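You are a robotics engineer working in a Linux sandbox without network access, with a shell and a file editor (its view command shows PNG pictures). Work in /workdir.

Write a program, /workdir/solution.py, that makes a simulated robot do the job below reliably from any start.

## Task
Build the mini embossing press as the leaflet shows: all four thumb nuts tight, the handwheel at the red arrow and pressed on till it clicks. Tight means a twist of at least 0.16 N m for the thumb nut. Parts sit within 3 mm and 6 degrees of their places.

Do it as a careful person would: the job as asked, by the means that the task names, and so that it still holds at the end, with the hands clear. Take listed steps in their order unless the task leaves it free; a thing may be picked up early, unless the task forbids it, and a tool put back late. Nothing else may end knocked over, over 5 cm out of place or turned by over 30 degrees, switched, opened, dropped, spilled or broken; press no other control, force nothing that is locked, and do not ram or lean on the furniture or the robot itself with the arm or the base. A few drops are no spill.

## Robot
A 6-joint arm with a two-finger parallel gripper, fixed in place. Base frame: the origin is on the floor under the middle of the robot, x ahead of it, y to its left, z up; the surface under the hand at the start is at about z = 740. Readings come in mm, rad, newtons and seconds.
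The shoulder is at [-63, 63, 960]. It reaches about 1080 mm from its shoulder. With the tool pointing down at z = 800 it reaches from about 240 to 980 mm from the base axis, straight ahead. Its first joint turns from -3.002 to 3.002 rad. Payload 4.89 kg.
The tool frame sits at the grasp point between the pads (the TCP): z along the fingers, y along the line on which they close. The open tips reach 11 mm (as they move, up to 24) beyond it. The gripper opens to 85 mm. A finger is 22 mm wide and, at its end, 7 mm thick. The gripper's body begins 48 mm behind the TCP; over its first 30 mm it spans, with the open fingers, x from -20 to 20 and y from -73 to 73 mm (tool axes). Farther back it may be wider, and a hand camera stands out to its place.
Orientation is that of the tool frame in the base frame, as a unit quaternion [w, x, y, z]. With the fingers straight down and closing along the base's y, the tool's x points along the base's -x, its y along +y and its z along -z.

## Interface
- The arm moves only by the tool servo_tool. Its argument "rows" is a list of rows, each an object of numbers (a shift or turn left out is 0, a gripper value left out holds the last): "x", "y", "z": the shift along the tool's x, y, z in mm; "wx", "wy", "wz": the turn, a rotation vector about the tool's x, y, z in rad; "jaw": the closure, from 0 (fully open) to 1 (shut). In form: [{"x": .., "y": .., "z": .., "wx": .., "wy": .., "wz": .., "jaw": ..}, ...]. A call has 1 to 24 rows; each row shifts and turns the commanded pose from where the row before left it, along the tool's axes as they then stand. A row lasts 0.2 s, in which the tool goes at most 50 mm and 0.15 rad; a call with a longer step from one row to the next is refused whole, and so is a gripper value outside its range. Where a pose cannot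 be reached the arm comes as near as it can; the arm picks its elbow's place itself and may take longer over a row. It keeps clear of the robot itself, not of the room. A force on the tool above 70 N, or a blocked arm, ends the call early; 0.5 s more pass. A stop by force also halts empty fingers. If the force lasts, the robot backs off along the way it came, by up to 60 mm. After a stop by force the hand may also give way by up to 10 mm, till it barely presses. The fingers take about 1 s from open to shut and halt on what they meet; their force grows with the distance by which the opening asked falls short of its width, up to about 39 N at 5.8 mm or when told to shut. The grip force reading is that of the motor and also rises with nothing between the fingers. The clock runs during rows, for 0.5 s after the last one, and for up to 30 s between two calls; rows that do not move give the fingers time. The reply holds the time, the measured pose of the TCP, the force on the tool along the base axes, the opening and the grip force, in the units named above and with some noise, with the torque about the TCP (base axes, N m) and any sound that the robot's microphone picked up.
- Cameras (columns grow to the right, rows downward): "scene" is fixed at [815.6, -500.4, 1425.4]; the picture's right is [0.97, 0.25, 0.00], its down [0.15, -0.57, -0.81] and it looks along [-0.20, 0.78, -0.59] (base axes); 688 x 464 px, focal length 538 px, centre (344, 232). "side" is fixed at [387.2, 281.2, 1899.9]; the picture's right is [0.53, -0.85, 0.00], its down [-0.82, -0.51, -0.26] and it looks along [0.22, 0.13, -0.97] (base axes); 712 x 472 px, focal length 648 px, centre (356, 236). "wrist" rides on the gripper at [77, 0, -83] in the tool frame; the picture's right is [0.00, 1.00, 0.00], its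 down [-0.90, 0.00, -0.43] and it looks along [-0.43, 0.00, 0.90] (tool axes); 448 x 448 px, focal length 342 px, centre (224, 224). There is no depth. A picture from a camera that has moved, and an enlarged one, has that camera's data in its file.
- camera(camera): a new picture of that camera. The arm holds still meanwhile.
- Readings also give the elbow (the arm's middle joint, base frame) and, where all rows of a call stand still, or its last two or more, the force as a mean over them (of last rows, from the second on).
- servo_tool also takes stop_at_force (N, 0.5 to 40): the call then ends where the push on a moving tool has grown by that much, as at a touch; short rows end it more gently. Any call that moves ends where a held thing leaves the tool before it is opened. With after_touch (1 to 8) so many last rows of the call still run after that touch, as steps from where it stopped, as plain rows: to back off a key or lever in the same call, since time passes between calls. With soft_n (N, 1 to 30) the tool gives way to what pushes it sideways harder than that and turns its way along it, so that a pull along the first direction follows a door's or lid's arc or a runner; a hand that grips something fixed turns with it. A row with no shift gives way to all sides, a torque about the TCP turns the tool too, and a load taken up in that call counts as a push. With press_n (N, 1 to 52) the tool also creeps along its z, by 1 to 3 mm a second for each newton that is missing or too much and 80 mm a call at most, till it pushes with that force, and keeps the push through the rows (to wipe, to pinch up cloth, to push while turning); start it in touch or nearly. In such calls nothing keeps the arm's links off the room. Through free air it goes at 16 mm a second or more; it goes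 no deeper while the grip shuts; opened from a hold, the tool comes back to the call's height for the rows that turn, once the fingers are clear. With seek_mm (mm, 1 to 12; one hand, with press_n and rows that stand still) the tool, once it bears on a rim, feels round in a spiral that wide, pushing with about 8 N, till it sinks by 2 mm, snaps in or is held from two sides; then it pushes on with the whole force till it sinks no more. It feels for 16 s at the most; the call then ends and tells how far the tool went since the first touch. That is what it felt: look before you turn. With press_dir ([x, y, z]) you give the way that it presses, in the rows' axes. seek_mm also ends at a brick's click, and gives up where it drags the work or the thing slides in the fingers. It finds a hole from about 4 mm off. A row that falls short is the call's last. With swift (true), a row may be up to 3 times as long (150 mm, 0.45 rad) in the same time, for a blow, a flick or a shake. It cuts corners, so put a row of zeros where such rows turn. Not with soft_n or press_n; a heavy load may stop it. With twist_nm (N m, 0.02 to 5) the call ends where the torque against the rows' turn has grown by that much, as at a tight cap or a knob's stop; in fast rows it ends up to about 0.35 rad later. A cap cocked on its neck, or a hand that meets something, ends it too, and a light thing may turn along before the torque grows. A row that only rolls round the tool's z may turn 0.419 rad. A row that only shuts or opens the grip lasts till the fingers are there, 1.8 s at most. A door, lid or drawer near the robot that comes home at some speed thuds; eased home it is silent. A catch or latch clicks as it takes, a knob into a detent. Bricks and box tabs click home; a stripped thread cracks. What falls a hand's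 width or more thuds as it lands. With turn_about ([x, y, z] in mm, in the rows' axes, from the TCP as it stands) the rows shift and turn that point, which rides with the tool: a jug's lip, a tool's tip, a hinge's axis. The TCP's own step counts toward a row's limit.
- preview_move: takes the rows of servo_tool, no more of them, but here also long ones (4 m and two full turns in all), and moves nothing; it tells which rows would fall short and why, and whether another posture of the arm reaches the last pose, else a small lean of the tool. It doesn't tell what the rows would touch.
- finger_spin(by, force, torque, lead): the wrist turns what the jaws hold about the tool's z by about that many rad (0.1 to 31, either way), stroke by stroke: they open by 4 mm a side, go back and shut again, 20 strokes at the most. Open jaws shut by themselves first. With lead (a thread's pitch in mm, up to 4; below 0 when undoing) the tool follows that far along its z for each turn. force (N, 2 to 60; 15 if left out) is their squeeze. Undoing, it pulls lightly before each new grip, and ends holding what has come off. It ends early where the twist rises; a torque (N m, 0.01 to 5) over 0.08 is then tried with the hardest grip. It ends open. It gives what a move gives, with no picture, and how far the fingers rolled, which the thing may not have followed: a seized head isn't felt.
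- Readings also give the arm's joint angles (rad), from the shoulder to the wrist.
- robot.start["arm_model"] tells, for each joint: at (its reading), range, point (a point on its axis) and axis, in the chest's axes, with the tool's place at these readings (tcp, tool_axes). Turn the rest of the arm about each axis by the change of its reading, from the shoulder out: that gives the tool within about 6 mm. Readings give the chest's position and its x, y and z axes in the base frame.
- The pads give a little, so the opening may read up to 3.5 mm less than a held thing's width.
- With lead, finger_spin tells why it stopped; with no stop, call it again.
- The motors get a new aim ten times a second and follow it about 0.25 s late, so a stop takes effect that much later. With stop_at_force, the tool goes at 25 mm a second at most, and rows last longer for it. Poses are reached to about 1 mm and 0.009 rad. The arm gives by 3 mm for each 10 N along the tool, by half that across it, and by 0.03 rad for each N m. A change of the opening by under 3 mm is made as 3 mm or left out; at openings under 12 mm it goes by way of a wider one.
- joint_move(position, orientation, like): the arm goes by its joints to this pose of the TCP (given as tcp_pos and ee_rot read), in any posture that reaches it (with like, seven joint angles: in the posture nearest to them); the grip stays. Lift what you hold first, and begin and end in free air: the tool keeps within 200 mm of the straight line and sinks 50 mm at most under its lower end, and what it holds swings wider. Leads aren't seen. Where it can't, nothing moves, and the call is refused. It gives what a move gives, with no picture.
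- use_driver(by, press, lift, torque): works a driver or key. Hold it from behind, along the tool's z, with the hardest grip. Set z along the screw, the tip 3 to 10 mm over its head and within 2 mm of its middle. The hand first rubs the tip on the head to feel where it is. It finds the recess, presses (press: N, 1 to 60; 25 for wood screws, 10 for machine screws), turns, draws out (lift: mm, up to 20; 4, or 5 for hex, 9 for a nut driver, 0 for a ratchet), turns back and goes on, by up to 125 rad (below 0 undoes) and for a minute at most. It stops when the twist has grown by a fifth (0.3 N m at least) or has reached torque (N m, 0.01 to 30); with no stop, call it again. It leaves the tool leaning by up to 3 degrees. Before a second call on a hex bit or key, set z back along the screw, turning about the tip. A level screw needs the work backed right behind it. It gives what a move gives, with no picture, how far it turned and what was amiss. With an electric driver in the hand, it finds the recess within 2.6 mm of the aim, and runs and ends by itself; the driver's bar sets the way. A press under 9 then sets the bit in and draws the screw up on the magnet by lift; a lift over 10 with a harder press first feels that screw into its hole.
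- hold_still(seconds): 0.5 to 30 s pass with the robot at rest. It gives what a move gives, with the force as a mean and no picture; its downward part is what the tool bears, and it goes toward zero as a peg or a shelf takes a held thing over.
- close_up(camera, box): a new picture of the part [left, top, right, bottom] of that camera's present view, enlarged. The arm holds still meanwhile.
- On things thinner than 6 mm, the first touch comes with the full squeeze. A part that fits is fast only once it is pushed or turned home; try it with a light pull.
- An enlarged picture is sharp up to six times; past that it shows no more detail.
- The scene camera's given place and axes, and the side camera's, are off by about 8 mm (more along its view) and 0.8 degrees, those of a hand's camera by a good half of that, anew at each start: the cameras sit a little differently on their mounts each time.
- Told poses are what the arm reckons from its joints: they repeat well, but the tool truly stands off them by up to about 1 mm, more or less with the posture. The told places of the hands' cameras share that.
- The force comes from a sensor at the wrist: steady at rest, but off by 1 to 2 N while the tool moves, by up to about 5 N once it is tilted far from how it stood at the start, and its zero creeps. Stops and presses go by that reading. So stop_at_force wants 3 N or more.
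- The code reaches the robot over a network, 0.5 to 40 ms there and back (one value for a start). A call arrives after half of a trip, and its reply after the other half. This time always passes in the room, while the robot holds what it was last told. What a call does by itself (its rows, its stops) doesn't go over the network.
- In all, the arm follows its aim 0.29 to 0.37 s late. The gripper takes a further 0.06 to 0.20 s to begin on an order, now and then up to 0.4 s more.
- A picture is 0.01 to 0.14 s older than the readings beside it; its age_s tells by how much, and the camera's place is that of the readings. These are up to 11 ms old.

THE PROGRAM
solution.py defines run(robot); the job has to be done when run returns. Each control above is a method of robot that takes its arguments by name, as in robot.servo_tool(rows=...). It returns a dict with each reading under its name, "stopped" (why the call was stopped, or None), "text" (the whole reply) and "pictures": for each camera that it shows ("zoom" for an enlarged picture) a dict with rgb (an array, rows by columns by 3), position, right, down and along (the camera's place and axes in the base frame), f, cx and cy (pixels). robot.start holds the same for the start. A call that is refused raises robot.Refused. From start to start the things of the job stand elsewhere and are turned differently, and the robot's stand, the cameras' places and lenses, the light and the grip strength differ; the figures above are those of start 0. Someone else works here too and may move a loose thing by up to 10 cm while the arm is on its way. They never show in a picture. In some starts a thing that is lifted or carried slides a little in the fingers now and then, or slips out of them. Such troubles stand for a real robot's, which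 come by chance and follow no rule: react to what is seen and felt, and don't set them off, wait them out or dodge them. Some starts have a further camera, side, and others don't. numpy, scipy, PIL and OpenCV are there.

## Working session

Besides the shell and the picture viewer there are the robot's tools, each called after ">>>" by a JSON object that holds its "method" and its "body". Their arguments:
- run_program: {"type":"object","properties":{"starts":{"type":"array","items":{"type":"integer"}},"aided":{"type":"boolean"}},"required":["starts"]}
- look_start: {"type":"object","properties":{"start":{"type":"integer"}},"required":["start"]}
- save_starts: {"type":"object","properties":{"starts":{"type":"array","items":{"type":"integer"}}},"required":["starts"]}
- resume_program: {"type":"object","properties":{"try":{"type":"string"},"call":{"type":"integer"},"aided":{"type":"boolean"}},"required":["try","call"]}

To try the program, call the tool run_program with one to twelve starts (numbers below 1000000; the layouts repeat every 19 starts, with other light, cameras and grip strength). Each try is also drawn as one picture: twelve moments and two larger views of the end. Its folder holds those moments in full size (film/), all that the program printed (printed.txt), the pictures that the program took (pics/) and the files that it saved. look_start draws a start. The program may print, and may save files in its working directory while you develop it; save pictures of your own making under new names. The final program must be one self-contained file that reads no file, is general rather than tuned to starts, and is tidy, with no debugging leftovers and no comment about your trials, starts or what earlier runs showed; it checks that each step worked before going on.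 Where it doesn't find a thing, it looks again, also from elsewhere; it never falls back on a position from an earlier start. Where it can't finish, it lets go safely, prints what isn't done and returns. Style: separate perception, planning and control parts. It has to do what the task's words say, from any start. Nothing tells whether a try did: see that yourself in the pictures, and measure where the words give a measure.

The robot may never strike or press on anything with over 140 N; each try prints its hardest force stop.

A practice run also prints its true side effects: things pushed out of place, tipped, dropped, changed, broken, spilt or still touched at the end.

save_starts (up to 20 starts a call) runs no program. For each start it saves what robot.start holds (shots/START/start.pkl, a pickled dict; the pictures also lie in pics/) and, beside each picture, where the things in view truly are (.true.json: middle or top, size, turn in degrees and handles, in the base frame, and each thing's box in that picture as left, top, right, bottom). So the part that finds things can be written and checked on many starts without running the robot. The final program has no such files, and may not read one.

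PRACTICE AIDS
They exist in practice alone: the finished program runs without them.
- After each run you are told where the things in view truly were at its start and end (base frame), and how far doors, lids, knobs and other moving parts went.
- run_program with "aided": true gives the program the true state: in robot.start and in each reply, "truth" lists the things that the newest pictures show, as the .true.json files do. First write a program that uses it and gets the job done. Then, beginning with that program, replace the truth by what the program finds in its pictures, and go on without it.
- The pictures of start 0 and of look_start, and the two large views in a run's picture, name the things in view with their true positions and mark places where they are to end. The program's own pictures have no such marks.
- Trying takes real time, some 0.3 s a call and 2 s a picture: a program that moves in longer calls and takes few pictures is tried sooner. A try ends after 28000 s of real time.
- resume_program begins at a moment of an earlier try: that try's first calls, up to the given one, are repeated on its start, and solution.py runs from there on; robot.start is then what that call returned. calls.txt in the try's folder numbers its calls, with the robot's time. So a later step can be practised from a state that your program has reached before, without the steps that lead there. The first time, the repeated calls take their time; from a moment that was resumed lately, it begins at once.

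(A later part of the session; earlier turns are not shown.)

```bash
cd /workdir; ls; ls src; cat src/00_head.py; cat src/10_shapes.py
```

```text
B.npy
__pycache__
collect.py
dev.py
dims.py
he0.npy
meas.py
mont.py
old
pics
pr.sh
runs
shots
showlog.py
solution.py
src
start0
t1.py
t2.py
t3.py
t4.py
t5.py
t6.py
t7.py
t8.py
v
xl2.py
xlib.py
00_head.py
10_shapes.py
20_views.py
22_fit.py
40_kin.py
50_arm.py
"""Builds the mini embossing press as its leaflet shows.

Parts of this file: models, perception, planning, control, and the job itself.
Lengths are in mm, angles in degrees unless named otherwise, poses are 4x4 matrices.
"""
import functools
import itertools
from dataclasses import dataclass, field

import cv2
import numpy as np
from scipy import ndimage
from scipy.spatial.transform import Rotation

X, Y, Z = AXES = np.eye(3)
inv = np.linalg.inv
norm = np.linalg.norm


def unit(vectors):
    return vectors / np.maximum(norm(vectors, axis=-1, keepdims=True), 1e-9)


def frame(turn=AXES, place=(0, 0, 0)):
    pose = np.eye(4)
    pose[:3, :3], pose[:3, 3] = turn, place
    return pose


def about(axis, degrees):
    return Rotation.from_rotvec(np.radians(degrees) * np.asarray(axis, float)).as_matrix()


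def turn_of(matrix):
    """The rotation vector of a rotation or pose, in degrees."""
    return np.degrees(Rotation.from_matrix(matrix[:3, :3]).as_rotvec())


def heading_of(vector):
    return np.degrees(np.arctan2(vector[1], vector[0]))


def towards(heading):
    return about(Z, heading)[:, 0]


def apply(pose, points):
    return np.asarray(points, float) @ pose[:3, :3].T + pose[:3, 3]


def shifted(pose, by):
    return frame(pose[:3, :3], pose[:3, 3] + by)


def nudged(pose, step):
    """The pose shifted by step[:3] and turned about its own origin by step[3:], in outer axes."""
    return frame(Rotation.from_rotvec(np.radians(step[3:])).as_matrix() @ pose[:3, :3], pose[:3, 3] + step[:3])


def step_between(start, end):
    """The step that nudges one pose to another."""
    return np.r_[end[:3, 3] - start[:3, 3], turn_of(end[:3, :3] @ start[:3, :3].T)]


def pointing_down(heading, pitch=0.0):
    """Tool axes with the camera behind the heading; a positive pitch raises the camera."""
    return about(Z, heading) @ np.diag([-1.0, 1.0, -1.0]) @ about(Y, pitch)


class Setback(Exception):
    """A step did not work; it may be tried again after a new look."""
# ======================================================================================
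# Models
# ======================================================================================

class Shape:
    """A rigid thing as convex bodies, with samples along the edges that show in a picture.

    An edge sample has a centre, a tangent, a rounding radius and the normals of the two faces
    that meet there. The side of a rod counts as four fully rounded edges.
    """

    def __init__(self, spacing=3.0):
        self.spacing = spacing
        self.bodies, self.corners, self.samples = [], [], []

    def edge(self, centres, tangents, first, second, length, radius=0.0):
        columns = [np.broadcast_to(v, centres.shape) for v in (centres, tangents, first, second)]
        self.samples.append(np.column_stack(columns + [np.full((len(centres), 2), (radius, length / len(centres)))]))

    def line(self, start, end, first, second, radius=0.0):
        start, run = np.array(start, float), np.subtract(end, start)
        count = max(2, int(norm(run) / self.spacing + 0.37))
        self.edge(start + np.outer((np.arange(count) + 0.5) / count, run), run / norm(run), first, second,
                  norm(run), radius)

    def arc(self, centre, axis, radius, hole=False, span=(0, 360), rounding=0.0):
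        """The round edge of a face with this normal; its angles start from the next axis."""
        first = np.roll(np.abs(axis), 1)
        length = radius * np.radians(span[1] - span[0])
        count = max(int((span[1] - span[0]) / 18), int(length / self.spacing + 0.37))
        angles = np.radians(span[0] + (span[1] - span[0]) * (np.arange(count) + 0.5) / count)
        outward = np.outer(np.cos(angles), first) + np.outer(np.sin(angles), np.roll(first, 1))
        side = -outward if hole else outward
        self.edge(centre + radius * outward - rounding * (side + axis), np.cross(axis, outward), axis, side,
                  length, rounding)

    def polygon(self, corners, normal, hole=False):
        """The straight edges around a face, or around a hole in it."""
        corners = np.array(corners, float)
        for start, end in zip(corners, np.roll(corners, 1, axis=0)):
            side = np.cross(end - start, normal) / norm(end - start)
            side *= np.sign(side @ (start - corners.mean(0))) * (-1 if hole else 1)
            self.line(start, end, normal, side)

    def body(self, normals, corners, rounding=0.0):
        self.corners.append(np.array(corners, float))
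        self.bodies.append(np.column_stack([normals, 0.3 * rounding - (self.corners[-1] @ normals.T).max(0)]))

    def box(self, xs, ys, zs, rounding=0.0, edges=True):
        limits = np.sort([xs, ys, zs], axis=1)
        self.body(np.r_[AXES, -AXES], list(itertools.product(*limits)), rounding)
        centre, half = limits.mean(1), np.ptp(limits, axis=1) / 2 - rounding
        for k, a, b in itertools.product(range(3 if edges else 0), (-1, 1), (-1, 1)):
            first, second = a * AXES[k - 1], b * AXES[k - 2]
            middle, along = centre + (first + second) * half, AXES[k] * half
            self.line(middle - along, middle + along, first, second, rounding)

    def bar(self, half, section):
        """A body without edges that reaches this far either way along x, with this convex section in y and z."""
        section = cv2.convexHull(np.array(section, np.float32))[:, 0]
        sides = unit(section - np.roll(section, 1, axis=0))
        normals = np.column_stack([np.zeros(len(sides)), sides[:, 1], -sides[:, 0]])
        self.body(np.r_[normals, [X, -X]], [(x, y, z) for x in (-half, half) for y, z in section])

    def rod(self, centre, axis, radius, ends, rounding=0.0, edges=True):
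        first = np.roll(axis, 1)
        ring = np.array([about(axis, 30 * k) @ first for k in range(12)])
        ends = [centre + axis * end for end in sorted(ends)]
        self.body(np.r_[ring @ about(axis, 15), [axis, -axis]], [end + radius * r for end in ends for r in ring],
                  rounding)
        if edges:
            self.arc(ends[0], -axis, radius, rounding=rounding)
            self.arc(ends[1], axis, radius, rounding=rounding)
            for k in range(0, 12, 3):
                self.line(ends[0] + rounding * axis, ends[1] - rounding * axis, ring[k], ring[k - 3], radius)

    def finish(self):
        self.samples = np.concatenate(self.samples or [np.zeros((0, 14))])
        self.solid = Solid(self.bodies)
        self.hull = np.concatenate(self.corners)
        self.middle = (self.hull.min(0) + self.hull.max(0)) / 2
        self.radius = norm(self.hull - self.middle, axis=1).max()
        return self


class Solid:
    """A union of convex bodies, each a set of planes with outward normals."""

    def __init__(self, bodies):
        self.bodies = list(bodies)
        self.planes = np.concatenate(self.bodies).astype(np.float32)
        self.starts = np.cumsum([0] + [len(planes) for planes in self.bodies[:-1]])

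    def moved(self, pose, grown=0.0):
        return [planes @ inv(pose) - [0, 0, 0, grown] for planes in self.bodies]

    def heights(self, points):
        return self.planes[:, :3] @ np.asarray(points, np.float32).T + self.planes[:, 3:]

    def distance(self, points):
        """A lower bound on each point's distance; negative inside."""
        return np.maximum.reduceat(self.heights(points), self.starts).min(0)

    def holds(self, points):
        return self.distance(points) < 0

    def hides(self, points, eye):
        """Whether a body lies between each point and the eye."""
        here, there = self.heights(points), self.heights([eye])
        with np.errstate(divide="ignore", invalid="ignore"):
            crossing = here / (here - there)
        enter = np.where(here > 0, np.where(there > 0, 2, crossing), 0)
        leave = np.where((there > 0) & (here <= 0), crossing, 1)
        return (np.maximum.reduceat(enter, self.starts) < np.minimum.reduceat(leave, self.starts)).any(0)


POSTS = np.array([(x, y, 0) for x in (-66, 66) for y in (-27, 27)], float)
D = dict(bx=85, by=75, bz=16, br=3.0, sy=45, sox=40.05, soy=18.05, six=35.3, siy=13.3, sz=28, pr=3.93, pz=107, tr=3.0, tz=121.35, px=66, py=27,
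         ax0=77.0, ax1=83, aw=7, az=16.05, thr=3.9, thz=119,
         kx=8.87, ky=37.85, kh=4.77, kn=6.6, kp=27, kz=16.95, cz=9, knz=0.0,
         rr=15, rx=55, jr=5.8, jx=75.6, lx=91.6, sr=4.7, sx=105.6, ro=0.6,
         fx=35, fy=13, fz=41, tx=54, ty=25.95, tt=48, ex=48, ez=61, to=0.8, ey=25.95,
         lpx=78, lpy=40, lpz=6, lph=4.75, hx=33.5, hy=7.8, hz0=28, hz1=37.3, ho=3, hlx=25, hly=6,
         nr=13.5, nz0=-3.8, nz1=7.5, nc=8, nh=4.28, ncz=-7.5,
         wr=40, wz=13, wi=34, ww=4, whr=12, whz=28, wp=33, wpr=6, wpz=34, wo=1, who=2)


def base_shape():
    shape = Shape()
    shape.box((-D["bx"], D["bx"]), (-D["by"], D["by"]), (0, D["bz"]), D["br"])
    shape.samples = [edge for edge in shape.samples if edge[:, 2].max() > 8]
    for y in (-D["sy"], D["sy"]):
        shape.box((-D["sox"], D["sox"]), (y - D["soy"], y + D["soy"]), (D["bz"], D["sz"]))
        shape.polygon([(a * D["six"], y + b * D["siy"], D["sz"]) for a, b in ((1, 1), (-1, 1), (-1, -1), (1, -1))], Z, True)
    for post in POSTS / [66, 27, 1] * [D["px"], D["py"], 0]:
        shape.rod(post, Z, D["pr"], (D["bz"], D["thz"]))
        shape.rod(post, Z, D["tr"], (D["thz"], D["tz"]))
    shape.polygon([(D["ax0"], -D["aw"], D["az"]), (D["ax0"], D["aw"], D["az"]), (D["ax1"], 0, D["az"])], Z, True)
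    return shape.finish()


def block_shape(half, notches):
    """A bearing block of this half height, notched on top (1) or beneath (-1)."""
    shape = Shape(2.5)
    kx, ky, kn = D["kx"], D["ky"], D["kn"]
    shape.box((-kx, kx), (-ky, ky), (-half, half), edges=False)
    for a, b in itertools.product((-1, 1), repeat=2):
        shape.line((a * kx, b * ky, -half), (a * kx, b * ky, half), a * X, b * Y)
        shape.line((-kx, a * ky, b * half), (kx, a * ky, b * half), a * Y, b * Z)
        shape.arc((0, a * D["kp"], b * half), b * Z, D["kh"], hole=True)
        for end in (-1, 1):
            shape.line((a * kx, end * kn * (b in notches), b * half), (a * kx, end * ky, b * half), a * X, b * Z)
        if b in notches:
            shape.line((-kx, a * kn, b * half), (kx, a * kn, b * half), -a * Y, b * Z)
            shape.arc((a * kx, 0, b * (half + D["knz"])), a * X, kn, hole=True, span=(90 + 90 * b, 270 + 90 * b))
    return shape.finish()


def roller_shape(long):
    shape = Shape()
    shape.rod(0, X, D["rr"], (-D["rx"], D["rx"]), D["ro"])
    shape.rod(0, X, D["jr"], (-D["jx"], -D["rx"]))
    shape.rod(0, X, D["jr"], (D["rx"], D["lx"] if long else D["jx"]))
    if long:
        shape.rod(0, X, D["sr"], (D["lx"], D["sx"]))
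    return shape.finish()


def feed_shape():
    shape = Shape()
    shape.box((-D["fx"], D["fx"]), (-D["fy"], D["fy"]), (0, D["fz"]), D["to"])
    shape.box((-D["ex"] - 2, D["ex"] + 2), (-D["ty"], D["ty"]), (D["fz"], D["tt"]), D["to"])
    for side in (-1, 1):
        shape.box((side * D["ex"], side * D["tx"]), (-D["ey"], D["ey"]), (D["fz"], D["ez"]), D["to"])
    return shape.finish()


def plate_shape():
    shape = Shape()
    shape.box((-D["lpx"], D["lpx"]), (-D["lpy"], D["lpy"]), (0, D["lpz"]))
    shape.samples = [edge for edge in shape.samples if edge[:, 2].min() > 5]
    for post in POSTS:
        shape.arc(post + D["lpz"] * Z, Z, D["lph"], hole=True)
    shape.box((-D["hx"], D["hx"]), (-D["hy"], D["hy"]), (D["hz0"], D["hz1"]), D["ho"])
    for side in (-1, 1):
        shape.box((side * D["hlx"], side * D["hx"]), (-D["hly"], D["hly"]), (D["lpz"], D["hz0"]), edges=False)
    return shape.finish()


def nut_shape():
    shape = Shape(1.7)
    shape.rod(0, Z, D["nr"], (D["nz0"], D["nz1"]), edges=False)
    for height, normal in ((D["nz0"], -Z), (D["nz1"], Z)):
        shape.polygon([D["nr"] * towards(30 * k) + height * Z for k in range(12)], normal)
    for k in range(12):
        corner = (D["nr"] - 0.1) * towards(30 * k)
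        shape.line(corner + D["nz0"] * Z, corner + D["nz1"] * Z, towards(30 * k - 15), towards(30 * k + 15), 0.1)
    shape.rod(0, Z, D["nc"], (D["ncz"], D["nz0"]))
    shape.arc(D["nz1"] * Z, Z, D["nh"], hole=True)
    shape.arc(D["ncz"] * Z, -Z, D["nh"], hole=True)
    return shape.finish()


def wheel_shape():
    shape = Shape()
    shape.rod(0, Z, D["wr"], (0, D["wz"]), D["wo"])
    shape.arc(D["wz"] * Z, Z, D["wi"], hole=True)
    shape.rod(0, Z, D["whr"], (D["wz"], D["whz"]), D["who"])
    shape.rod(D["wp"] * X, Z, D["wpr"], (D["wz"], D["wpz"]), 1.0)
    return shape.finish()


FULL_OPENING = 85.2


def tip_reach(width):
    """How far the finger tips stand beyond the TCP at this opening."""
    return np.sqrt(57.15 ** 2 - (width / 2 - 4.9) ** 2) - 32.55


@functools.lru_cache(maxsize=64)
def hand_shape(width):
    """The gripper with its camera, in the tool frame."""
    shape, tip, half = Shape(), tip_reach(width), width / 2
    widest = 61 + 0.28 * half
    for side in ([1, 1], [-1, 1]):
        shape.bar(11, np.multiply(side, [(half, tip), (half + 7, tip), (half + 8, tip - 38), (half, tip - 38)]))
        shape.bar(8, np.multiply(side, [(half + 6, tip - 3), (half + 14, tip - 7), (half + 15, tip - 38), (half + 6, tip - 38)]))
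        shape.bar(13.5, np.multiply(side, [(half + 1, tip - 36), (half + 17, tip - 36), (half + 32, tip - 54),
                                           (widest, -72), (widest, -98), (30, -98), (half + 1, tip - 54)]))
        shape.bar(19.5, np.multiply(side, [(half + 2, tip - 47), (half + 8, tip - 44), (half + 15, tip - 50), (21, -88), (7, -82)]))
    shape.box((-20, 20), (-42, 42), (-92, -48), edges=False)
    shape.rod(0, Z, 39, (-175, -72), edges=False)
    shape.box((-56, -30), (-18, 18), (-122, -78), edges=False)
    shape.box((30, 101), (-15, 15), (-120, -75), edges=False)
    return shape.finish()
```

```bash
cd /workdir; cat src/20_views.py; cat src/22_fit.py
```

```text
# ======================================================================================
# Perception
# ======================================================================================

def camera_pose(picture):
    axes = Rotation.from_matrix(np.column_stack([picture[name] for name in ("right", "down", "along")]))
    return frame(axes.as_matrix(), picture["position"])


def sample(image, pixels, border=cv2.BORDER_REPLICATE):
    return cv2.remap(image, pixels.astype(np.float32), None, cv2.INTER_LINEAR, borderMode=border)


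def rising(values, low, high):
    return np.clip((values - low) / (high - low), 0, 1)


def log_colours(rgb):
    """Redness, yellowness and brightness as logarithms, so that exposure only shifts the last."""
    red, green, blue = np.moveaxis(np.log(cv2.GaussianBlur(np.asarray(rgb, np.float32), (0, 0), 0.7) + 4), -1, 0)
    return red - green, green - blue, green


def colour_cast(pictures):
    """How far the camera's rendering of the pale wooden table is off its colour in white light."""
    red, yellow, light = np.concatenate([np.reshape(log_colours(p["rgb"]), (3, -1)) for p in pictures], axis=1)
    wood = (abs(red - 0.15) < 0.2) & (yellow < 0.55) & (light > 4)
    wood &= abs(yellow - np.percentile(yellow[wood], 88) + 0.03) < 0.075
    wood &= light >= np.percentile(light[wood], 55)
    return np.array([np.median(red[wood]) - 0.15, np.median(yellow[wood]) - 0.25])


@dataclass
class Calibration:
    """What is known about one camera beyond its told data."""
    error: np.ndarray = field(default_factory=frame)
    cast: tuple = (0.0, 0.0)


class View:
    """A picture with its camera and the hand that stands in front of it."""

    def __init__(self, picture, calibration, tool=None, width=FULL_OPENING):
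        self.rgb = np.asarray(picture["rgb"], np.float32)
        self.told, self.calibration = camera_pose(picture), calibration
        self.focal, self.centre = picture["f"], np.array([picture["cx"], picture["cy"]]) - 0.5
        self.size = np.array(self.rgb.shape[1::-1])
        self.tool, self.width = tool, width
        self.known = {}

    @property
    def pose(self):
        return self.told @ self.calibration.error

    @property
    def eye(self):
        return self.pose[:3, 3]

    def project(self, points):
        pose = self.pose
        local = (points - pose[:3, 3]) @ pose[:3, :3]
        return local[..., :2] / np.maximum(local[..., 2:], 1.0) * self.focal + self.centre

    def scale(self, point):
        """Pixels to the millimetre at that point."""
        return self.focal / max((point - self.eye) @ self.pose[:3, 2], 1.0)

    def inside(self, pixels, border=4):
        return ((pixels > border) & (pixels < self.size - 1 - border)).all(-1)

    def silhouette(self, shape, pose, grown=0, bodies=slice(None)):
        mask = np.zeros(self.rgb.shape[:2], np.uint8)
        for corners in shape.corners[bodies]:
            pixels = np.clip(self.project(apply(pose, corners)), -9000, 9000)
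            cv2.fillConvexPoly(mask, cv2.convexHull(np.round(pixels).astype(np.int32)), 1)
        return cv2.dilate(mask, np.ones((2 * int(grown) + 1,) * 2, np.uint8))

    def fingers(self):
        return hand_shape(round(self.width, 1))

    def clear(self):
        """1 where the hand does not block the view."""
        if self.tool is None:
            return np.ones(self.rgb.shape[:2], np.float32)
        return 1 - self.silhouette(self.fingers, self.tool, 4, slice(0, -3)).astype(np.float32)

    def hand_bodies(self):
        return [] if self.tool is None else self.fingers.solid.moved(self.tool, 0.8)[:-3]

    def likeness(self, *colours):
        """For each pixel, from 0 to 1, how like one of the named colours it is."""
        if colours not in self.known:
            red, yellow, light = log_colours(self.rgb)
            red, yellow = red - np.float32(self.calibration.cast[0]), yellow - np.float32(self.calibration.cast[1])
            rosy = rising(red - yellow, 0.15, 0.35)
            brass = rising(yellow - red, 0.2, 0.3) * rising(yellow, 0.2, 0.3)
            plain = rising(red, -0.2, -0.1) * (1 - rosy) * (1 - brass)
            warm = plain * rising(yellow, 0.12, 0.19)
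            brown = rising(red - 0.4 * yellow, 0.08, 0.11)
            ground = (light + 0.65 * brown)[warm > 0.9]
            light = light - (np.median(ground) if len(ground) > 200 else np.percentile(light, 70))
            brown = rising(brown + rising(light, -0.2, -0.6), 0.9, 1.5)
            neutral = plain * rising(yellow, 0.2, 0.12)
            table = dict(wood=warm * (1 - brown), mat=warm * brown, neutral=neutral, rosy=rosy,
                         cream=neutral * rising(light, -0.45, -0.25), dark=neutral * rising(light, -0.15, -0.35),
                         pink=rosy * rising(red, 0.9, 0.7), red=rosy * rising(red, 0.6, 0.8),
                         teal=rising(red, -0.08, -0.2), brass=brass)
            self.known[colours] = np.minimum(sum(table[name] for name in colours), 1).astype(np.float32)
        return self.known[colours]


@dataclass
class Outline:
    """The visible edge samples of a thing in one view."""
    view: View
    points: np.ndarray
    pixels: np.ndarray
    normals: np.ndarray
    gains: np.ndarray
    weights: np.ndarray
    rim: np.ndarray
    index: np.ndarray

    def slopes(self, origin):
        """How far each sample moves along its normal, in pixels, per unit of a nudge about the origin."""
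        return np.column_stack([self.gains, np.radians(np.cross(self.points - origin, self.gains))])


def outline(shape, pose, view, blockers=(), stride=1):
    samples = shape.samples[::stride]
    eye = apply(inv(pose), view.eye)
    sight = unit(eye - samples[:, :3])
    facing = np.einsum("nij,nj->ni", samples[:, 6:12].reshape(-1, 2, 3), sight)
    rim = facing.min(1) < 0
    index = np.flatnonzero((facing.max(1) > 0) & (rim | (samples[:, 12] == 0) | (samples[:, 12] > 0.2) & (samples[:, 12] < 1.2)))
    samples, sight, rim, facing = samples[index], sight[index], rim[index], facing[index]
    tangents, bulge = samples[:, 3:6], unit(samples[:, 6:9] + samples[:, 9:12])
    across = np.cross(tangents, sight)
    weights = samples[:, 13] * stride * norm(across, axis=1)
    across = unit(across) * np.where((across * bulge).sum(1) < 0, -1, 1)[:, None]
    local = samples[:, :3] + samples[:, 12:13] * np.where(rim[:, None], across, bulge)
    points = apply(pose, local)
    pixels = view.project(points)
    seen = view.inside(pixels) & ~shape.solid.hides(local + 0.3 * (across * rim[:, None] + bulge) + sight, eye)
    blockers = view.hand_bodies() + list(blockers)
    if blockers and seen.any():
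        seen[seen] = ~Solid(blockers).hides(points[seen] + 2 * sight[seen] @ pose[:3, :3].T, view.eye)
    points, pixels, turn = points[seen], pixels[seen], pose[:3, :3]
    along = unit(view.project(points + 0.1 * tangents[seen] @ turn.T) - pixels)
    normals = along[:, ::-1] * [1, -1]
    gains = np.column_stack([((view.project(points + 0.01 * a) - pixels) * normals).sum(1) for a in AXES]) * 100
    sign = np.where((gains * (across[seen] @ turn.T)).sum(1) < 0, -1, 1)[:, None]
    weights = weights * np.where(rim | (samples[:, 12] == 0), 1, 0.3)
    return Outline(view, points, pixels, normals * sign, gains * sign, weights[seen], rim[seen],
                   index[seen] * stride)


def find_edges(line, reach, gate=None):
    """For each sample the nearby edge's offset along the normal, in pixels, and how clear it is."""
    steps = np.arange(-np.ceil(reach) - 3, np.ceil(reach) + 3.1, 0.5)
    places = line.pixels[:, None] + steps[:, None] * line.normals[:, None]
    sideways = line.normals[:, None, ::-1] * [1, -1]
    profile = sum(sample(line.view.rgb, places + k * sideways) for k in (-1, 0, 1)) / 3
    slope = norm(ndimage.gaussian_filter1d(profile, 1.0, axis=1, order=1), axis=2) * 2
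    level = profile.mean(2)[:, 1:-1]
    left, middle, right = slope[:, :-2], slope[:, 1:-1], slope[:, 2:]
    peak = (middle > left) & (middle >= right)
    offsets = steps[1:-1] + 0.25 * (left - right) / np.minimum(left - 2 * middle + right, -1e-6)
    contrast = middle / (2.0 + 0.025 * level)
    clarity = peak * contrast ** 2 / (1 + contrast ** 2) * np.sqrt(middle / (middle.max(1, keepdims=True) + 1e-6))
    if gate is not None:
        clarity *= 0.25 + 0.75 * sample(gate, places[:, 1:-1] - 2.5 * line.normals[:, None])
    best = np.arange(len(slope)), (clarity * np.exp(-(steps[1:-1] / reach) ** 2)).argmax(1)
    return np.where(peak[best], offsets[best], 0), clarity[best]
@dataclass
class Fit:
    pose: np.ndarray
    support: float
    score: float
    covariance: np.ndarray


def equations(shape, pose, view, reach, blockers=(), colours=None, slack=(0.15, 0.03)):
    """Normal equations for the nudge that lays the shape's edges on the picture's, and how well they lie now.

    The slack (mm, degrees) is how far the view as a whole may be off.
    """
    line = outline(shape, pose, view, blockers)
    if len(line.points) < 4:
        return np.zeros((6, 6)), np.zeros(6), 0.0, 0.0
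    scale = np.median(norm(line.gains, axis=1))
    reach = max(reach * scale, 1.5)
    offsets, clarity = find_edges(line, reach, view.likeness(*colours) if colours else None)
    noise = np.hypot(0.45, 0.2 * scale)
    weights = line.weights / 3 * clarity / (1 + (offsets / max(noise, 0.45 * reach)) ** 2) ** 2 / noise ** 2
    slopes = line.slopes(pose[:3, 3])
    matrix, vector = slopes.T @ (slopes * weights[:, None]), slopes.T @ (weights * offsets)
    damping = inv(np.eye(6) + matrix * np.repeat(slack, 3) ** 2)
    hits = line.weights @ (clarity * np.exp(-0.5 * (offsets / (1.5 * noise)) ** 2))
    return damping @ matrix, damping @ vector, hits, line.weights.sum()


def refine(shape, pose, views, doubt, prior=None, blockers=(), colours=None, reaches=(2.0, 1.5, 1.0, 0.7, 0.7)):
    """Gauss-Newton fit of the edges; doubt is a 6x6 root of the covariance about the prior."""
    prior, stiffness = pose if prior is None else prior, inv(doubt @ doubt.T)
    for reach in reaches:
        matrix, vector, hits, total = map(sum, zip(*(equations(shape, pose, v, reach, blockers, colours) for v in views)))
        covariance = inv(matrix + stiffness)
        pose = nudged(pose, covariance @ (vector + stiffness @ step_between(pose, prior)))
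    return Fit(pose, hits / max(total, 1.0), hits - 0.3 * total, covariance)


class Relief:
    """How strongly edges of each direction, with a thing's colour on their inner side, show around a place."""

    TURNS = 16

    def __init__(self, view, centre, radius, colours, detail=1.2):
        self.view, self.maps = view, {}
        scale = view.scale(centre)
        self.zoom = min(1.0, detail / scale)
        middle = view.project(centre)
        self.corner = np.clip(middle - 1.3 * scale * radius, 0, view.size - 16).astype(int)
        end = np.clip(middle + 1.3 * scale * radius, self.corner + 16, view.size).astype(int)
        self.scale = scale * self.zoom

        def cut(image):
            image = image[self.corner[1]:end[1], self.corner[0]:end[0]]
            return cv2.resize(image, None, fx=self.zoom, fy=self.zoom, interpolation=cv2.INTER_AREA)

        image = cv2.GaussianBlur(np.log(cut(view.rgb) + 25), (0, 0), 0.6)
        dx, dy = cv2.Sobel(image, -1, 1, 0, scale=1 / 8), cv2.Sobel(image, -1, 0, 1, scale=1 / 8)
        xx, yy, xy = (dx * dx).sum(2), (dy * dy).sum(2), (dx * dy).sum(2)
        power, angle = xx + yy, 0.5 * np.arctan2(2 * xy, xx - yy)
        normal = np.dstack([np.cos(angle), np.sin(angle)])
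        grid = np.dstack(np.mgrid[:len(power), :power.shape[1]][::-1])
        ridge = (power >= sample(power, grid + normal)) & (power > sample(power, grid - normal))
        clarity = ridge * power / (power + 0.03 ** 2 + 4 * np.percentile(power, 30)) * cut(view.clear)
        gate = cut(view.likeness(*colours))
        turns = (np.arange(self.TURNS) * 2 * np.pi / self.TURNS).astype(np.float32)
        facing = np.cos(angle[..., None] - turns)
        gates = [(clarity * (0.1 + 0.9 * sample(gate, grid - side * normal)))[..., None] for side in (1.8, -1.8)]
        self.sharp = (np.square(np.square(np.square(facing))) * np.where(facing > 0, *gates)).astype(np.float32)

    def rate(self, line, pose, poses, blur):
        """For each of the poses, the length of the outline (taken at pose) that lies on edges, less a toll."""
        if blur not in self.maps:
            sigma = max(blur * self.scale, 0.8)
            spread = np.minimum(cv2.GaussianBlur(self.sharp, (0, 0), sigma) * (2.4 * sigma), 1)
            self.maps[blur] = np.pad(spread, ((1, 1), (1, 1), (0, 0)), constant_values=0.15)
        maps = self.maps[blur]
        local = np.column_stack([apply(inv(pose), line.points), np.ones(len(line.points))]).astype(np.float32)
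        seen = ((inv(self.view.pose) @ poses)[:, :3].reshape(-1, 4).astype(np.float32) @ local.T).reshape(len(poses), 3, -1)
        factor = np.float32(self.view.focal * self.zoom) / np.maximum(seen[:, 2], 1)
        offset = ((self.view.centre + 0.5 - self.corner) * self.zoom + 1).astype(np.float32)
        column, row = (np.clip(seen[:, k] * factor + offset[k], 0, maps.shape[1 - k] - 1).astype(np.int32) for k in (0, 1))
        turn = np.round(np.arctan2(line.normals[:, 1], line.normals[:, 0]) * self.TURNS / (2 * np.pi)).astype(np.int32)
        hits = maps.ravel().take((row * maps.shape[1] + column) * self.TURNS + turn % self.TURNS)
        return (hits - 0.25) @ line.weights.astype(np.float32)


def nudged_many(pose, steps):
    poses = np.tile(pose, (len(steps), 1, 1))
    poses[:, :3, :3] = Rotation.from_rotvec(np.radians(steps[:, 3:])).as_matrix() @ pose[:3, :3]
    poses[:, :3, 3] += steps[:, :3]
    return poses


def search(shape, pose, reliefs, doubt, blockers=(), blurs=(3.0, 1.5, 0.8)):
    """Narrows a cloud of poses, drawn from the doubt, down to the one that suits the edges best."""
    random = np.random.default_rng(0)
    prior, mean, root, whiten = pose, np.zeros(6), doubt, inv(doubt)
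    stride = 1 + len(shape.samples) // 450
    for blur in blurs:
        lines = [outline(shape, pose, relief.view, blockers, stride) for relief in reliefs]
        toll = 0.006 * sum(line.weights.sum() for line in lines)
        for _ in range(3):
            steps = mean + random.standard_normal((300, 6)) @ root.T
            poses = nudged_many(prior, steps)
            scores = sum(relief.rate(line, pose, poses, blur) for relief, line in zip(reliefs, lines) if len(line.points))
            best = steps[np.argsort(toll * np.square(steps @ whiten.T).sum(1) - scores)[:24]]
            mean = best[:10].mean(0)
            root = np.linalg.cholesky(np.cov(best.T) + 0.25 * root @ root.T)
        pose = nudged(prior, mean)
    return pose


def calibrate(sightings, calibration):
    """Finds the hand camera's mounting error from fits of one level thing in many views; returns the thing's pose."""
    local = [inv(view.pose) @ fit.pose for view, fit in sightings]
    pose = sightings[0][1].pose
    stiffness = np.diag(np.array([99, 99, 99, 0.05, 0.05, 99, 6, 6, 10, 0.6, 0.6, 0.6]) ** -2.0)
    for tolerance in (999, 999, 30, 10, 5, 5, 5):
        level = np.degrees(np.cross(pose[:3, 2], Z))
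        matrix, vector = stiffness.copy(), stiffness @ np.r_[0, 0, 0, level, step_between(calibration.error, frame())]
        for (view, fit), seen in zip(sightings, local):
            miss, weight = step_between(pose, view.pose @ seen), inv(fit.covariance)
            weight = weight / (1 + miss @ weight @ miss / tolerance ** 2)
            turn = view.told[:3, :3]
            swing = np.radians(np.cross(turn.T, pose[:3, 3] - view.eye).T)
            link = np.column_stack([np.eye(6), -np.block([[turn, swing], [0 * turn, turn]])])
            matrix, vector = matrix + link.T @ weight @ link, vector + link.T @ weight @ miss
        step = np.linalg.solve(matrix, vector)
        pose, calibration.error = nudged(pose, step[:6]), nudged(calibration.error, step[6:])
    return pose
```

```bash
cd /workdir; cat src/40_kin.py; cat src/50_arm.py; cat dev.py; cat collect.py; cat t6.py; cat t1.py
```

```text
# ======================================================================================
# Planning
# ======================================================================================

class Kinematics:
    """Closed-form kinematics of the arm in its elbow-up posture."""

    def __init__(self, start):
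        model = start["arm_model"]
        points, side = np.array(model["point"]), np.array(model["axis"][1])
        in_plane = points - np.outer(points @ side, side)
        self.origin = points[0] + start["chest position"]
        self.upper, self.fore = norm(in_plane[3] - in_plane[1]), norm(in_plane[4] - in_plane[3])
        self.offset = (points[5] - points[0]) @ side
        self.wrist = (points[5] - points[6]) @ model["axis"][5]
        self.hand = (model["tcp"] - points[5]) @ model["axis"][6]
        self.limits = np.delete(model["range"], 2, axis=0)

    def joints(self, pose):
        """The six joint angles (rad) for a tool pose, or None where it is out of reach."""
        centre = pose[:3, 3] - self.hand * pose[:3, 2] - self.origin
        radius = np.hypot(centre[0], centre[1])
        if radius < self.offset + 120:
            return None
        swing = np.arctan2(centre[1], centre[0]) - np.arcsin(self.offset / radius)
        m = about(Z, -np.degrees(swing)) @ pose[:3, :3] * [-1, 1, -1]
        dip = np.arctan2(m[0, 2], m[2, 2])
        out = np.sqrt(radius ** 2 - self.offset ** 2) - self.wrist * np.cos(dip)
        up = centre[2] + self.wrist * np.sin(dip)
        bend = (out ** 2 + up ** 2 - self.upper ** 2 - self.fore ** 2) / (2 * self.upper * self.fore)
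        if abs(bend) > 1:
            return None
        elbow = np.arccos(bend)
        lift = np.arctan2(out, up) - np.arctan2(self.fore * np.sin(elbow), self.upper + self.fore * bend)
        return np.array([swing, lift, elbow, lift + elbow - dip,
                         np.pi / 2 + np.arcsin(np.clip(m[1, 2], -1, 1)), -np.arctan2(m[1, 0], m[1, 1])])

    def orientation(self, q):
        angles = [q[1] + q[2] - q[3], np.pi / 2 - q[4], -q[5]]
        return about(Z, np.degrees(q[0])) @ Rotation.from_euler("YXZ", angles).as_matrix() * [-1, 1, -1]

    def reaches(self, pose, slack=1.0):
        """Whether the pose keeps clear of joint stops, a stretched elbow and a folded wrist."""
        q = self.joints(pose)
        if q is None:
            return False
        inside = np.minimum(q - self.limits[:, 0], self.limits[:, 1] - q).min() > 0.03 + 0.07 * slack
        return bool(inside and q[2] > 0.15 + 0.12 * slack and np.sin(q[4]) > 0.4 + 0.1 * slack)

    def undersides(self, pose):
        """Points on the lower half of the wrist housings and the forearm."""
        q = self.joints(pose)
        out, side = towards(np.degrees(q[0])), towards(np.degrees(q[0]) + 90)
        dip = q[1] + q[2] - q[3]
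        centre = pose[:3, 3] - self.hand * pose[:3, 2]
        first = centre - self.wrist * (np.cos(dip) * out - np.sin(dip) * Z)
        elbow = self.origin + self.upper * (np.sin(q[1]) * out + np.cos(q[1]) * Z)
        knots = [centre + 70 * pose[:3, 2], centre, first, first - self.offset * side, elbow]
        spine = np.concatenate([np.linspace(a, b, int(norm(b - a) / 40) + 2) for a, b in zip(knots, knots[1:])])
        ring = np.array([-Z] + [towards(h) * np.cos(e) - Z * np.sin(e) for h in range(0, 360, 45) for e in (0, 0.8)])
        return (spine[:, None] + 56 * ring).reshape(-1, 3)
# ======================================================================================
# Control
# ======================================================================================

class Arm:
    """Moves the tool and the fingers, and keeps track of the commanded pose."""

    def __init__(self, robot):
        self.robot = robot
        self.reading = robot.start
        self.aim, self.doubt = self.pose, 1.0
        self.sounds = []
        picture = robot.start["pictures"]["wrist"]
        self.mount = inv(self.pose) @ camera_pose(picture)

    @property
    def pose(self):
        w, x, y, z = self.reading["ee_rot"]
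        return frame(Rotation.from_quat([x, y, z, w]).as_matrix(), self.reading["tcp_pos"])

    @property
    def width(self):
        return self.reading["width"]

    @property
    def force(self):
        return np.array(self.reading.get("mean force", self.reading["wrist_force"]))

    def take(self, reply):
        self.reading = reply
        self.sounds += [line for line in reply["text"].splitlines() if line.startswith("heard")]

    def follow(self, poses, **options):
        """Runs through the poses, one row each; tells whether it got to the last."""
        for first in range(0, len(poses), 24):
            rows = []
            for pose in poses[first:first + 24]:
                step = inv(self.aim) @ pose
                rows.append(dict(zip(("x", "y", "z", "wx", "wy", "wz"),
                                     map(float, np.r_[step[:3, 3], np.radians(turn_of(step))]))))
                self.aim, self.doubt = pose, self.doubt + 0.005 * norm(step[:3, 3])
            self.take(self.robot.servo_tool(rows=rows, **options))
            if self.reading["stopped"] or "out of reach" in self.reading["text"]:
                self.resync()
                return False
        return True

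    def resync(self):
        self.aim, self.doubt = self.pose, 0.6

    def trust_reading(self):
        """In free air: blends the measured position into the tracked command."""
        gain = self.doubt ** 2 / (self.doubt ** 2 + 0.3 ** 2)
        self.aim = frame(self.aim[:3, :3] if self.doubt < 0.8 else self.pose[:3, :3],
                         self.aim[:3, 3] + gain * (self.pose[:3, 3] - self.aim[:3, 3]))
        self.doubt = max(0.15, self.doubt * np.sqrt(1 - gain))

    def line(self, goal, stride=45.0, **options):
        """Goes straight to the goal in rows of about that stride."""
        step = step_between(self.aim, goal)
        count = int(max(1, np.ceil(norm(step[:3]) / 48), norm(step[:3]) / stride, np.ceil(norm(step[3:]) / 8)))
        return self.follow([nudged(self.aim, step * (k + 1) / count) for k in range(count)], **options)

    def grip(self, width):
        """Sets the opening; a width of zero grips with the full force."""
        self.take(self.robot.servo_tool(rows=[{"jaw": float(np.clip(1 - width / FULL_OPENING, 0, 1))}]))
        if self.reading["stopped"]:
            self.resync()

    def rest(self):
        self.take(self.robot.hold_still(seconds=0.5))

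    def picture(self, box=None):
        if box is None:
            return self.robot.camera(camera="wrist")["pictures"]["wrist"]
        return self.robot.close_up(camera="wrist", box=[int(v) for v in box])["pictures"]["zoom"]
import glob,pickle,time,sys,os
os.environ.setdefault('OMP_NUM_THREADS','1');os.environ.setdefault('OPENBLAS_NUM_THREADS','1')
for _f in sorted(glob.glob('/workdir/src/[0-9]*.py')): exec(compile(open(_f).read(),_f,'exec'))
from mont import mont
np.set_printoptions(precision=2,suppress=True,linewidth=170)
def load(run):
    d=pickle.load(open(glob.glob(f'/workdir/runs/{run}*/log.pkl')[0],'rb'))
    return d['log'] if isinstance(d,dict) else d
def draw(view,lines,up=2,res=None,text=None):
    im=cv2.resize(np.clip(view.rgb,0,255).astype(np.uint8)[...,::-1],None,fx=up,fy=up,interpolation=cv2.INTER_CUBIC)
    for k,l in enumerate(lines):
        for i,p in enumerate(l.pixels):
            col=(0,255,0) if l.rim[i] else (255,200,0)
            if res is not None and not (abs(res[k][0][i])<1 and res[k][1][i]>0.3): col=(0,0,255)
            cv2.circle(im,tuple(int(v) for v in np.round(((p+.5)*up-.5)*16)),12,col,-1,cv2.LINE_AA,4)
    if text: cv2.putText(im,text,(4,14),0,0.5,(0,255,255),1)
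    return im
import pickle,time
for f in ('00_head','40_kin','50_arm'): exec(open(f'/workdir/src/{f}.py').read())
FULL_OPENING=85.2
def camera_pose(p): return frame(np.stack([p['right'],p['down'],p['along']],1),p['position'])
def go(arm,kin,goal):
    q0,q1=kin.joints(arm.aim),kin.joints(goal)
    n=int(max(1,np.ceil(norm(goal[:3,3]-arm.aim[:3,3])/45),np.ceil(np.abs(q1-q0).sum()/0.13/1.6)))
    while True:
        ps=[frame(kin.orientation(q0+(q1-q0)*t),arm.aim[:3,3]+(goal[:3,3]-arm.aim[:3,3])*t) for t in (np.arange(n)+1)/n]
        if max(norm(step_between(a,b)[3:]) for a,b in zip([arm.aim]+ps,ps))<8.4: break
        n+=1
    ok=arm.follow(ps)
    if not ok: print('stopped',arm.reading['text'][-200:])
    arm.trust_reading()
def run(robot):
    t0=time.time();arm=Arm(robot);kin=Kinematics(robot.start);log=[]
    print(kin.joints(arm.pose),robot.start['joint angles'],np.round(arm.mount,4))
    def snap(tag,tg=None,half=None):
        r=robot.camera(camera='wrist');p=r['pictures']['wrist']
        log.append(dict(tag=tag,pic=p,tool=arm.pose,width=arm.width,truth=r.get('truth')))
        if tg is not None:
            c=apply(inv(camera_pose(p)),tg);u=c[:2]/c[2]*p['f']+224;h=min(224,max(38,half*p['f']/c[2]));u=np.clip(u,h,448-h)
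            log.append(dict(tag=tag+'z',pic=arm.picture(np.r_[u-h,u+h]),tool=arm.pose,width=arm.width,truth=r.get('truth')))
    def cam_at(p,R): return frame(R,np.array(p)-R@arm.mount[:3,3])
    for r,pitch,azs in ((560,20,range(85,0,-20)),(720,5,range(5,90,20))):
        for az in azs:
            go(arm,kin,cam_at(r*towards(az)+[0,0,1160],pointing_down(az,pitch)));snap('survey')
    things={}
    for e in log:
        for t in e['truth']: things[t['name'],tuple(t['centre'])]=t
    b=[t for t in things.values() if 'base' in t['name']][0];c=np.array(b['centre'][:2]+[740.]);az=heading_of(c-kin.origin)
    for k,(h,pitch,rolls) in enumerate(((190,0,(-170,-85,0,85,170)),(300,0,(170,85,0,-85,-170)))):
        s=c.copy()
        while not kin.reaches(frame(pointing_down(az),s+h*Z)): s-=5*towards(az)
        q1=np.degrees(kin.joints(frame(pointing_down(az),s+h*Z))[0])
        for a in rolls: go(arm,kin,frame(pointing_down(q1+a*.97),s+h*Z));snap(f'cal{k}',c+50*Z,135)
    for a,pitch in ((0,-30),(-80,-25),(-80,30),(80,30),(80,-25),(0,-10)):
        R=pointing_down(az+a,pitch);g=cam_at(c+60*Z-330*(R@about(Y,6)@arm.mount[:3,2]),R)
        if kin.reaches(g): go(arm,kin,shifted(arm.aim,max(0,1000-arm.aim[2,3])*Z));go(arm,kin,shifted(g,(1000-g[2,3])*Z) if kin.reaches(shifted(g,(1000-g[2,3])*Z)) else g);go(arm,kin,g);snap('cal2',c+50*Z,135)
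    go(arm,kin,cam_at(600*towards(az)+[0,0,1100],pointing_down(az,10)))
    for t in sorted(things.values(),key=lambda t:heading_of(t['centre'])):
        if 'base' in t['name']: continue
        c=np.array(t['centre']);az=heading_of(c-kin.origin)
        for side in (-1,1):
            for back in range(40,400,20):
                e=c+about(Z,az)@[-back,70*side,0];e[2]=1040;d=c-e
                R=pointing_down(az,0);R=Rotation.align_vectors([d/norm(d)],[R@about(Y,8)@arm.mount[:3,2]])[0].as_matrix()@R
                g=cam_at(e,R)
                if kin.reaches(g) and norm(g[:2,3])<(830 if az>30 else 1000): go(arm,kin,g);snap('part',c,max(t['size'])*.5+22);log[-1]['thing']=t;break
    pickle.dump(dict(log=log,start={k:v for k,v in robot.start.items()}),open('log.pkl','wb'));print('real s',time.time()-t0,len(log))
from dev import *
COL=dict(wood=(140,190,230),mat=(40,70,110),cream=(255,255,255),dark=(90,90,90),pink=(200,130,255),red=(30,30,220),teal=(160,160,0),brass=(0,220,255))
def classes(v):
    im=sum(v.likeness(k)[...,None]*np.array(c) for k,c in COL.items())
    if v.tool is not None: im=im*(0.6+0.4*v.clear[...,None])+(1-v.clear[...,None])*np.array([0,60,0])
    return np.clip(im,0,255).astype(np.uint8)
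if __name__=='__main__':
  ims=[]
  for run in ('017_start0','017_start13'):
    log=load(run);_,err=pickle.load(open(f'v/cal_{run}.pkl','rb'))
    cal=Calibration(err,colour_cast([e['pic'] for e in log if e['tag']=='survey']));print(cal.cast)
    for i in (2,5,6,7,8): e=log[i];ims.append(classes(View(e['pic'],cal,e['tool'],e['width'])))
  mont(ims,'v/a.png',5,400)
  ims=[]
  for i in range(19):
    s=pickle.load(open(f'shots/{i}/start.pkl','rb'));p=s['pictures']['scene'];cal=Calibration(cast=colour_cast([p]));print(cal.cast,colour_cast([s['pictures']['wrist']]))
    ims.append(classes(View(p,cal)))
  mont(ims,'v/b.png',4,480)
from dev import *
def truth_things(log):
    seen={}
    for e in log:
        for t in e['truth']: seen[t['name'],tuple(t['centre'])]=t
    return list(seen.values())
if __name__=='__main__':
  for run in ('017_start0','017_start13'):
    log=load(run)
    t=[t for t in truth_things(log) if 'base' in t['name']][0];print(t)
    pose=frame(about(Z,t['yaw']),t['centre'][:2]+[740])
    sh=base_shape();print(len(sh.samples))
    views=[View(e['pic'],tool=e['tool'],width=e['width']) for e in log if e['tag'] in('cal0z','cal1z','cal2z')]
    t0=time.time()
    pose,err=calibrate(sh,pose,views,reaches=(10,10,8,6,4,3,2,1.5,1,.7,.7,.7))
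    print(time.time()-t0,pose[:3,3],turn_of(pose),step_between(np.eye(4),err))
    pickle.dump((pose,err),open(f'v/cal_{run}.pkl','wb'))
    ims=[]
    for v in views:
        f=refine(sh,pose,[v],np.diag([3,3,3,1,1,1.]),reaches=(1,.7,.7,.7))
        f2=refine(sh,pose,[v],np.diag([3,3,3,.01,.01,1.]),reaches=(1,.7,.7,.7))
        print(step_between(pose,f.pose),round(f.support,2),step_between(pose,f2.pose)[[0,1,2,5]],f2.spread)
        l=outline(sh,pose,v);ims.append(draw(v,[l],2,[find_edges(l,2)]))
    mont([ims[i] for i in (1,6,10,14)],f'v/{run}.png',2)
```

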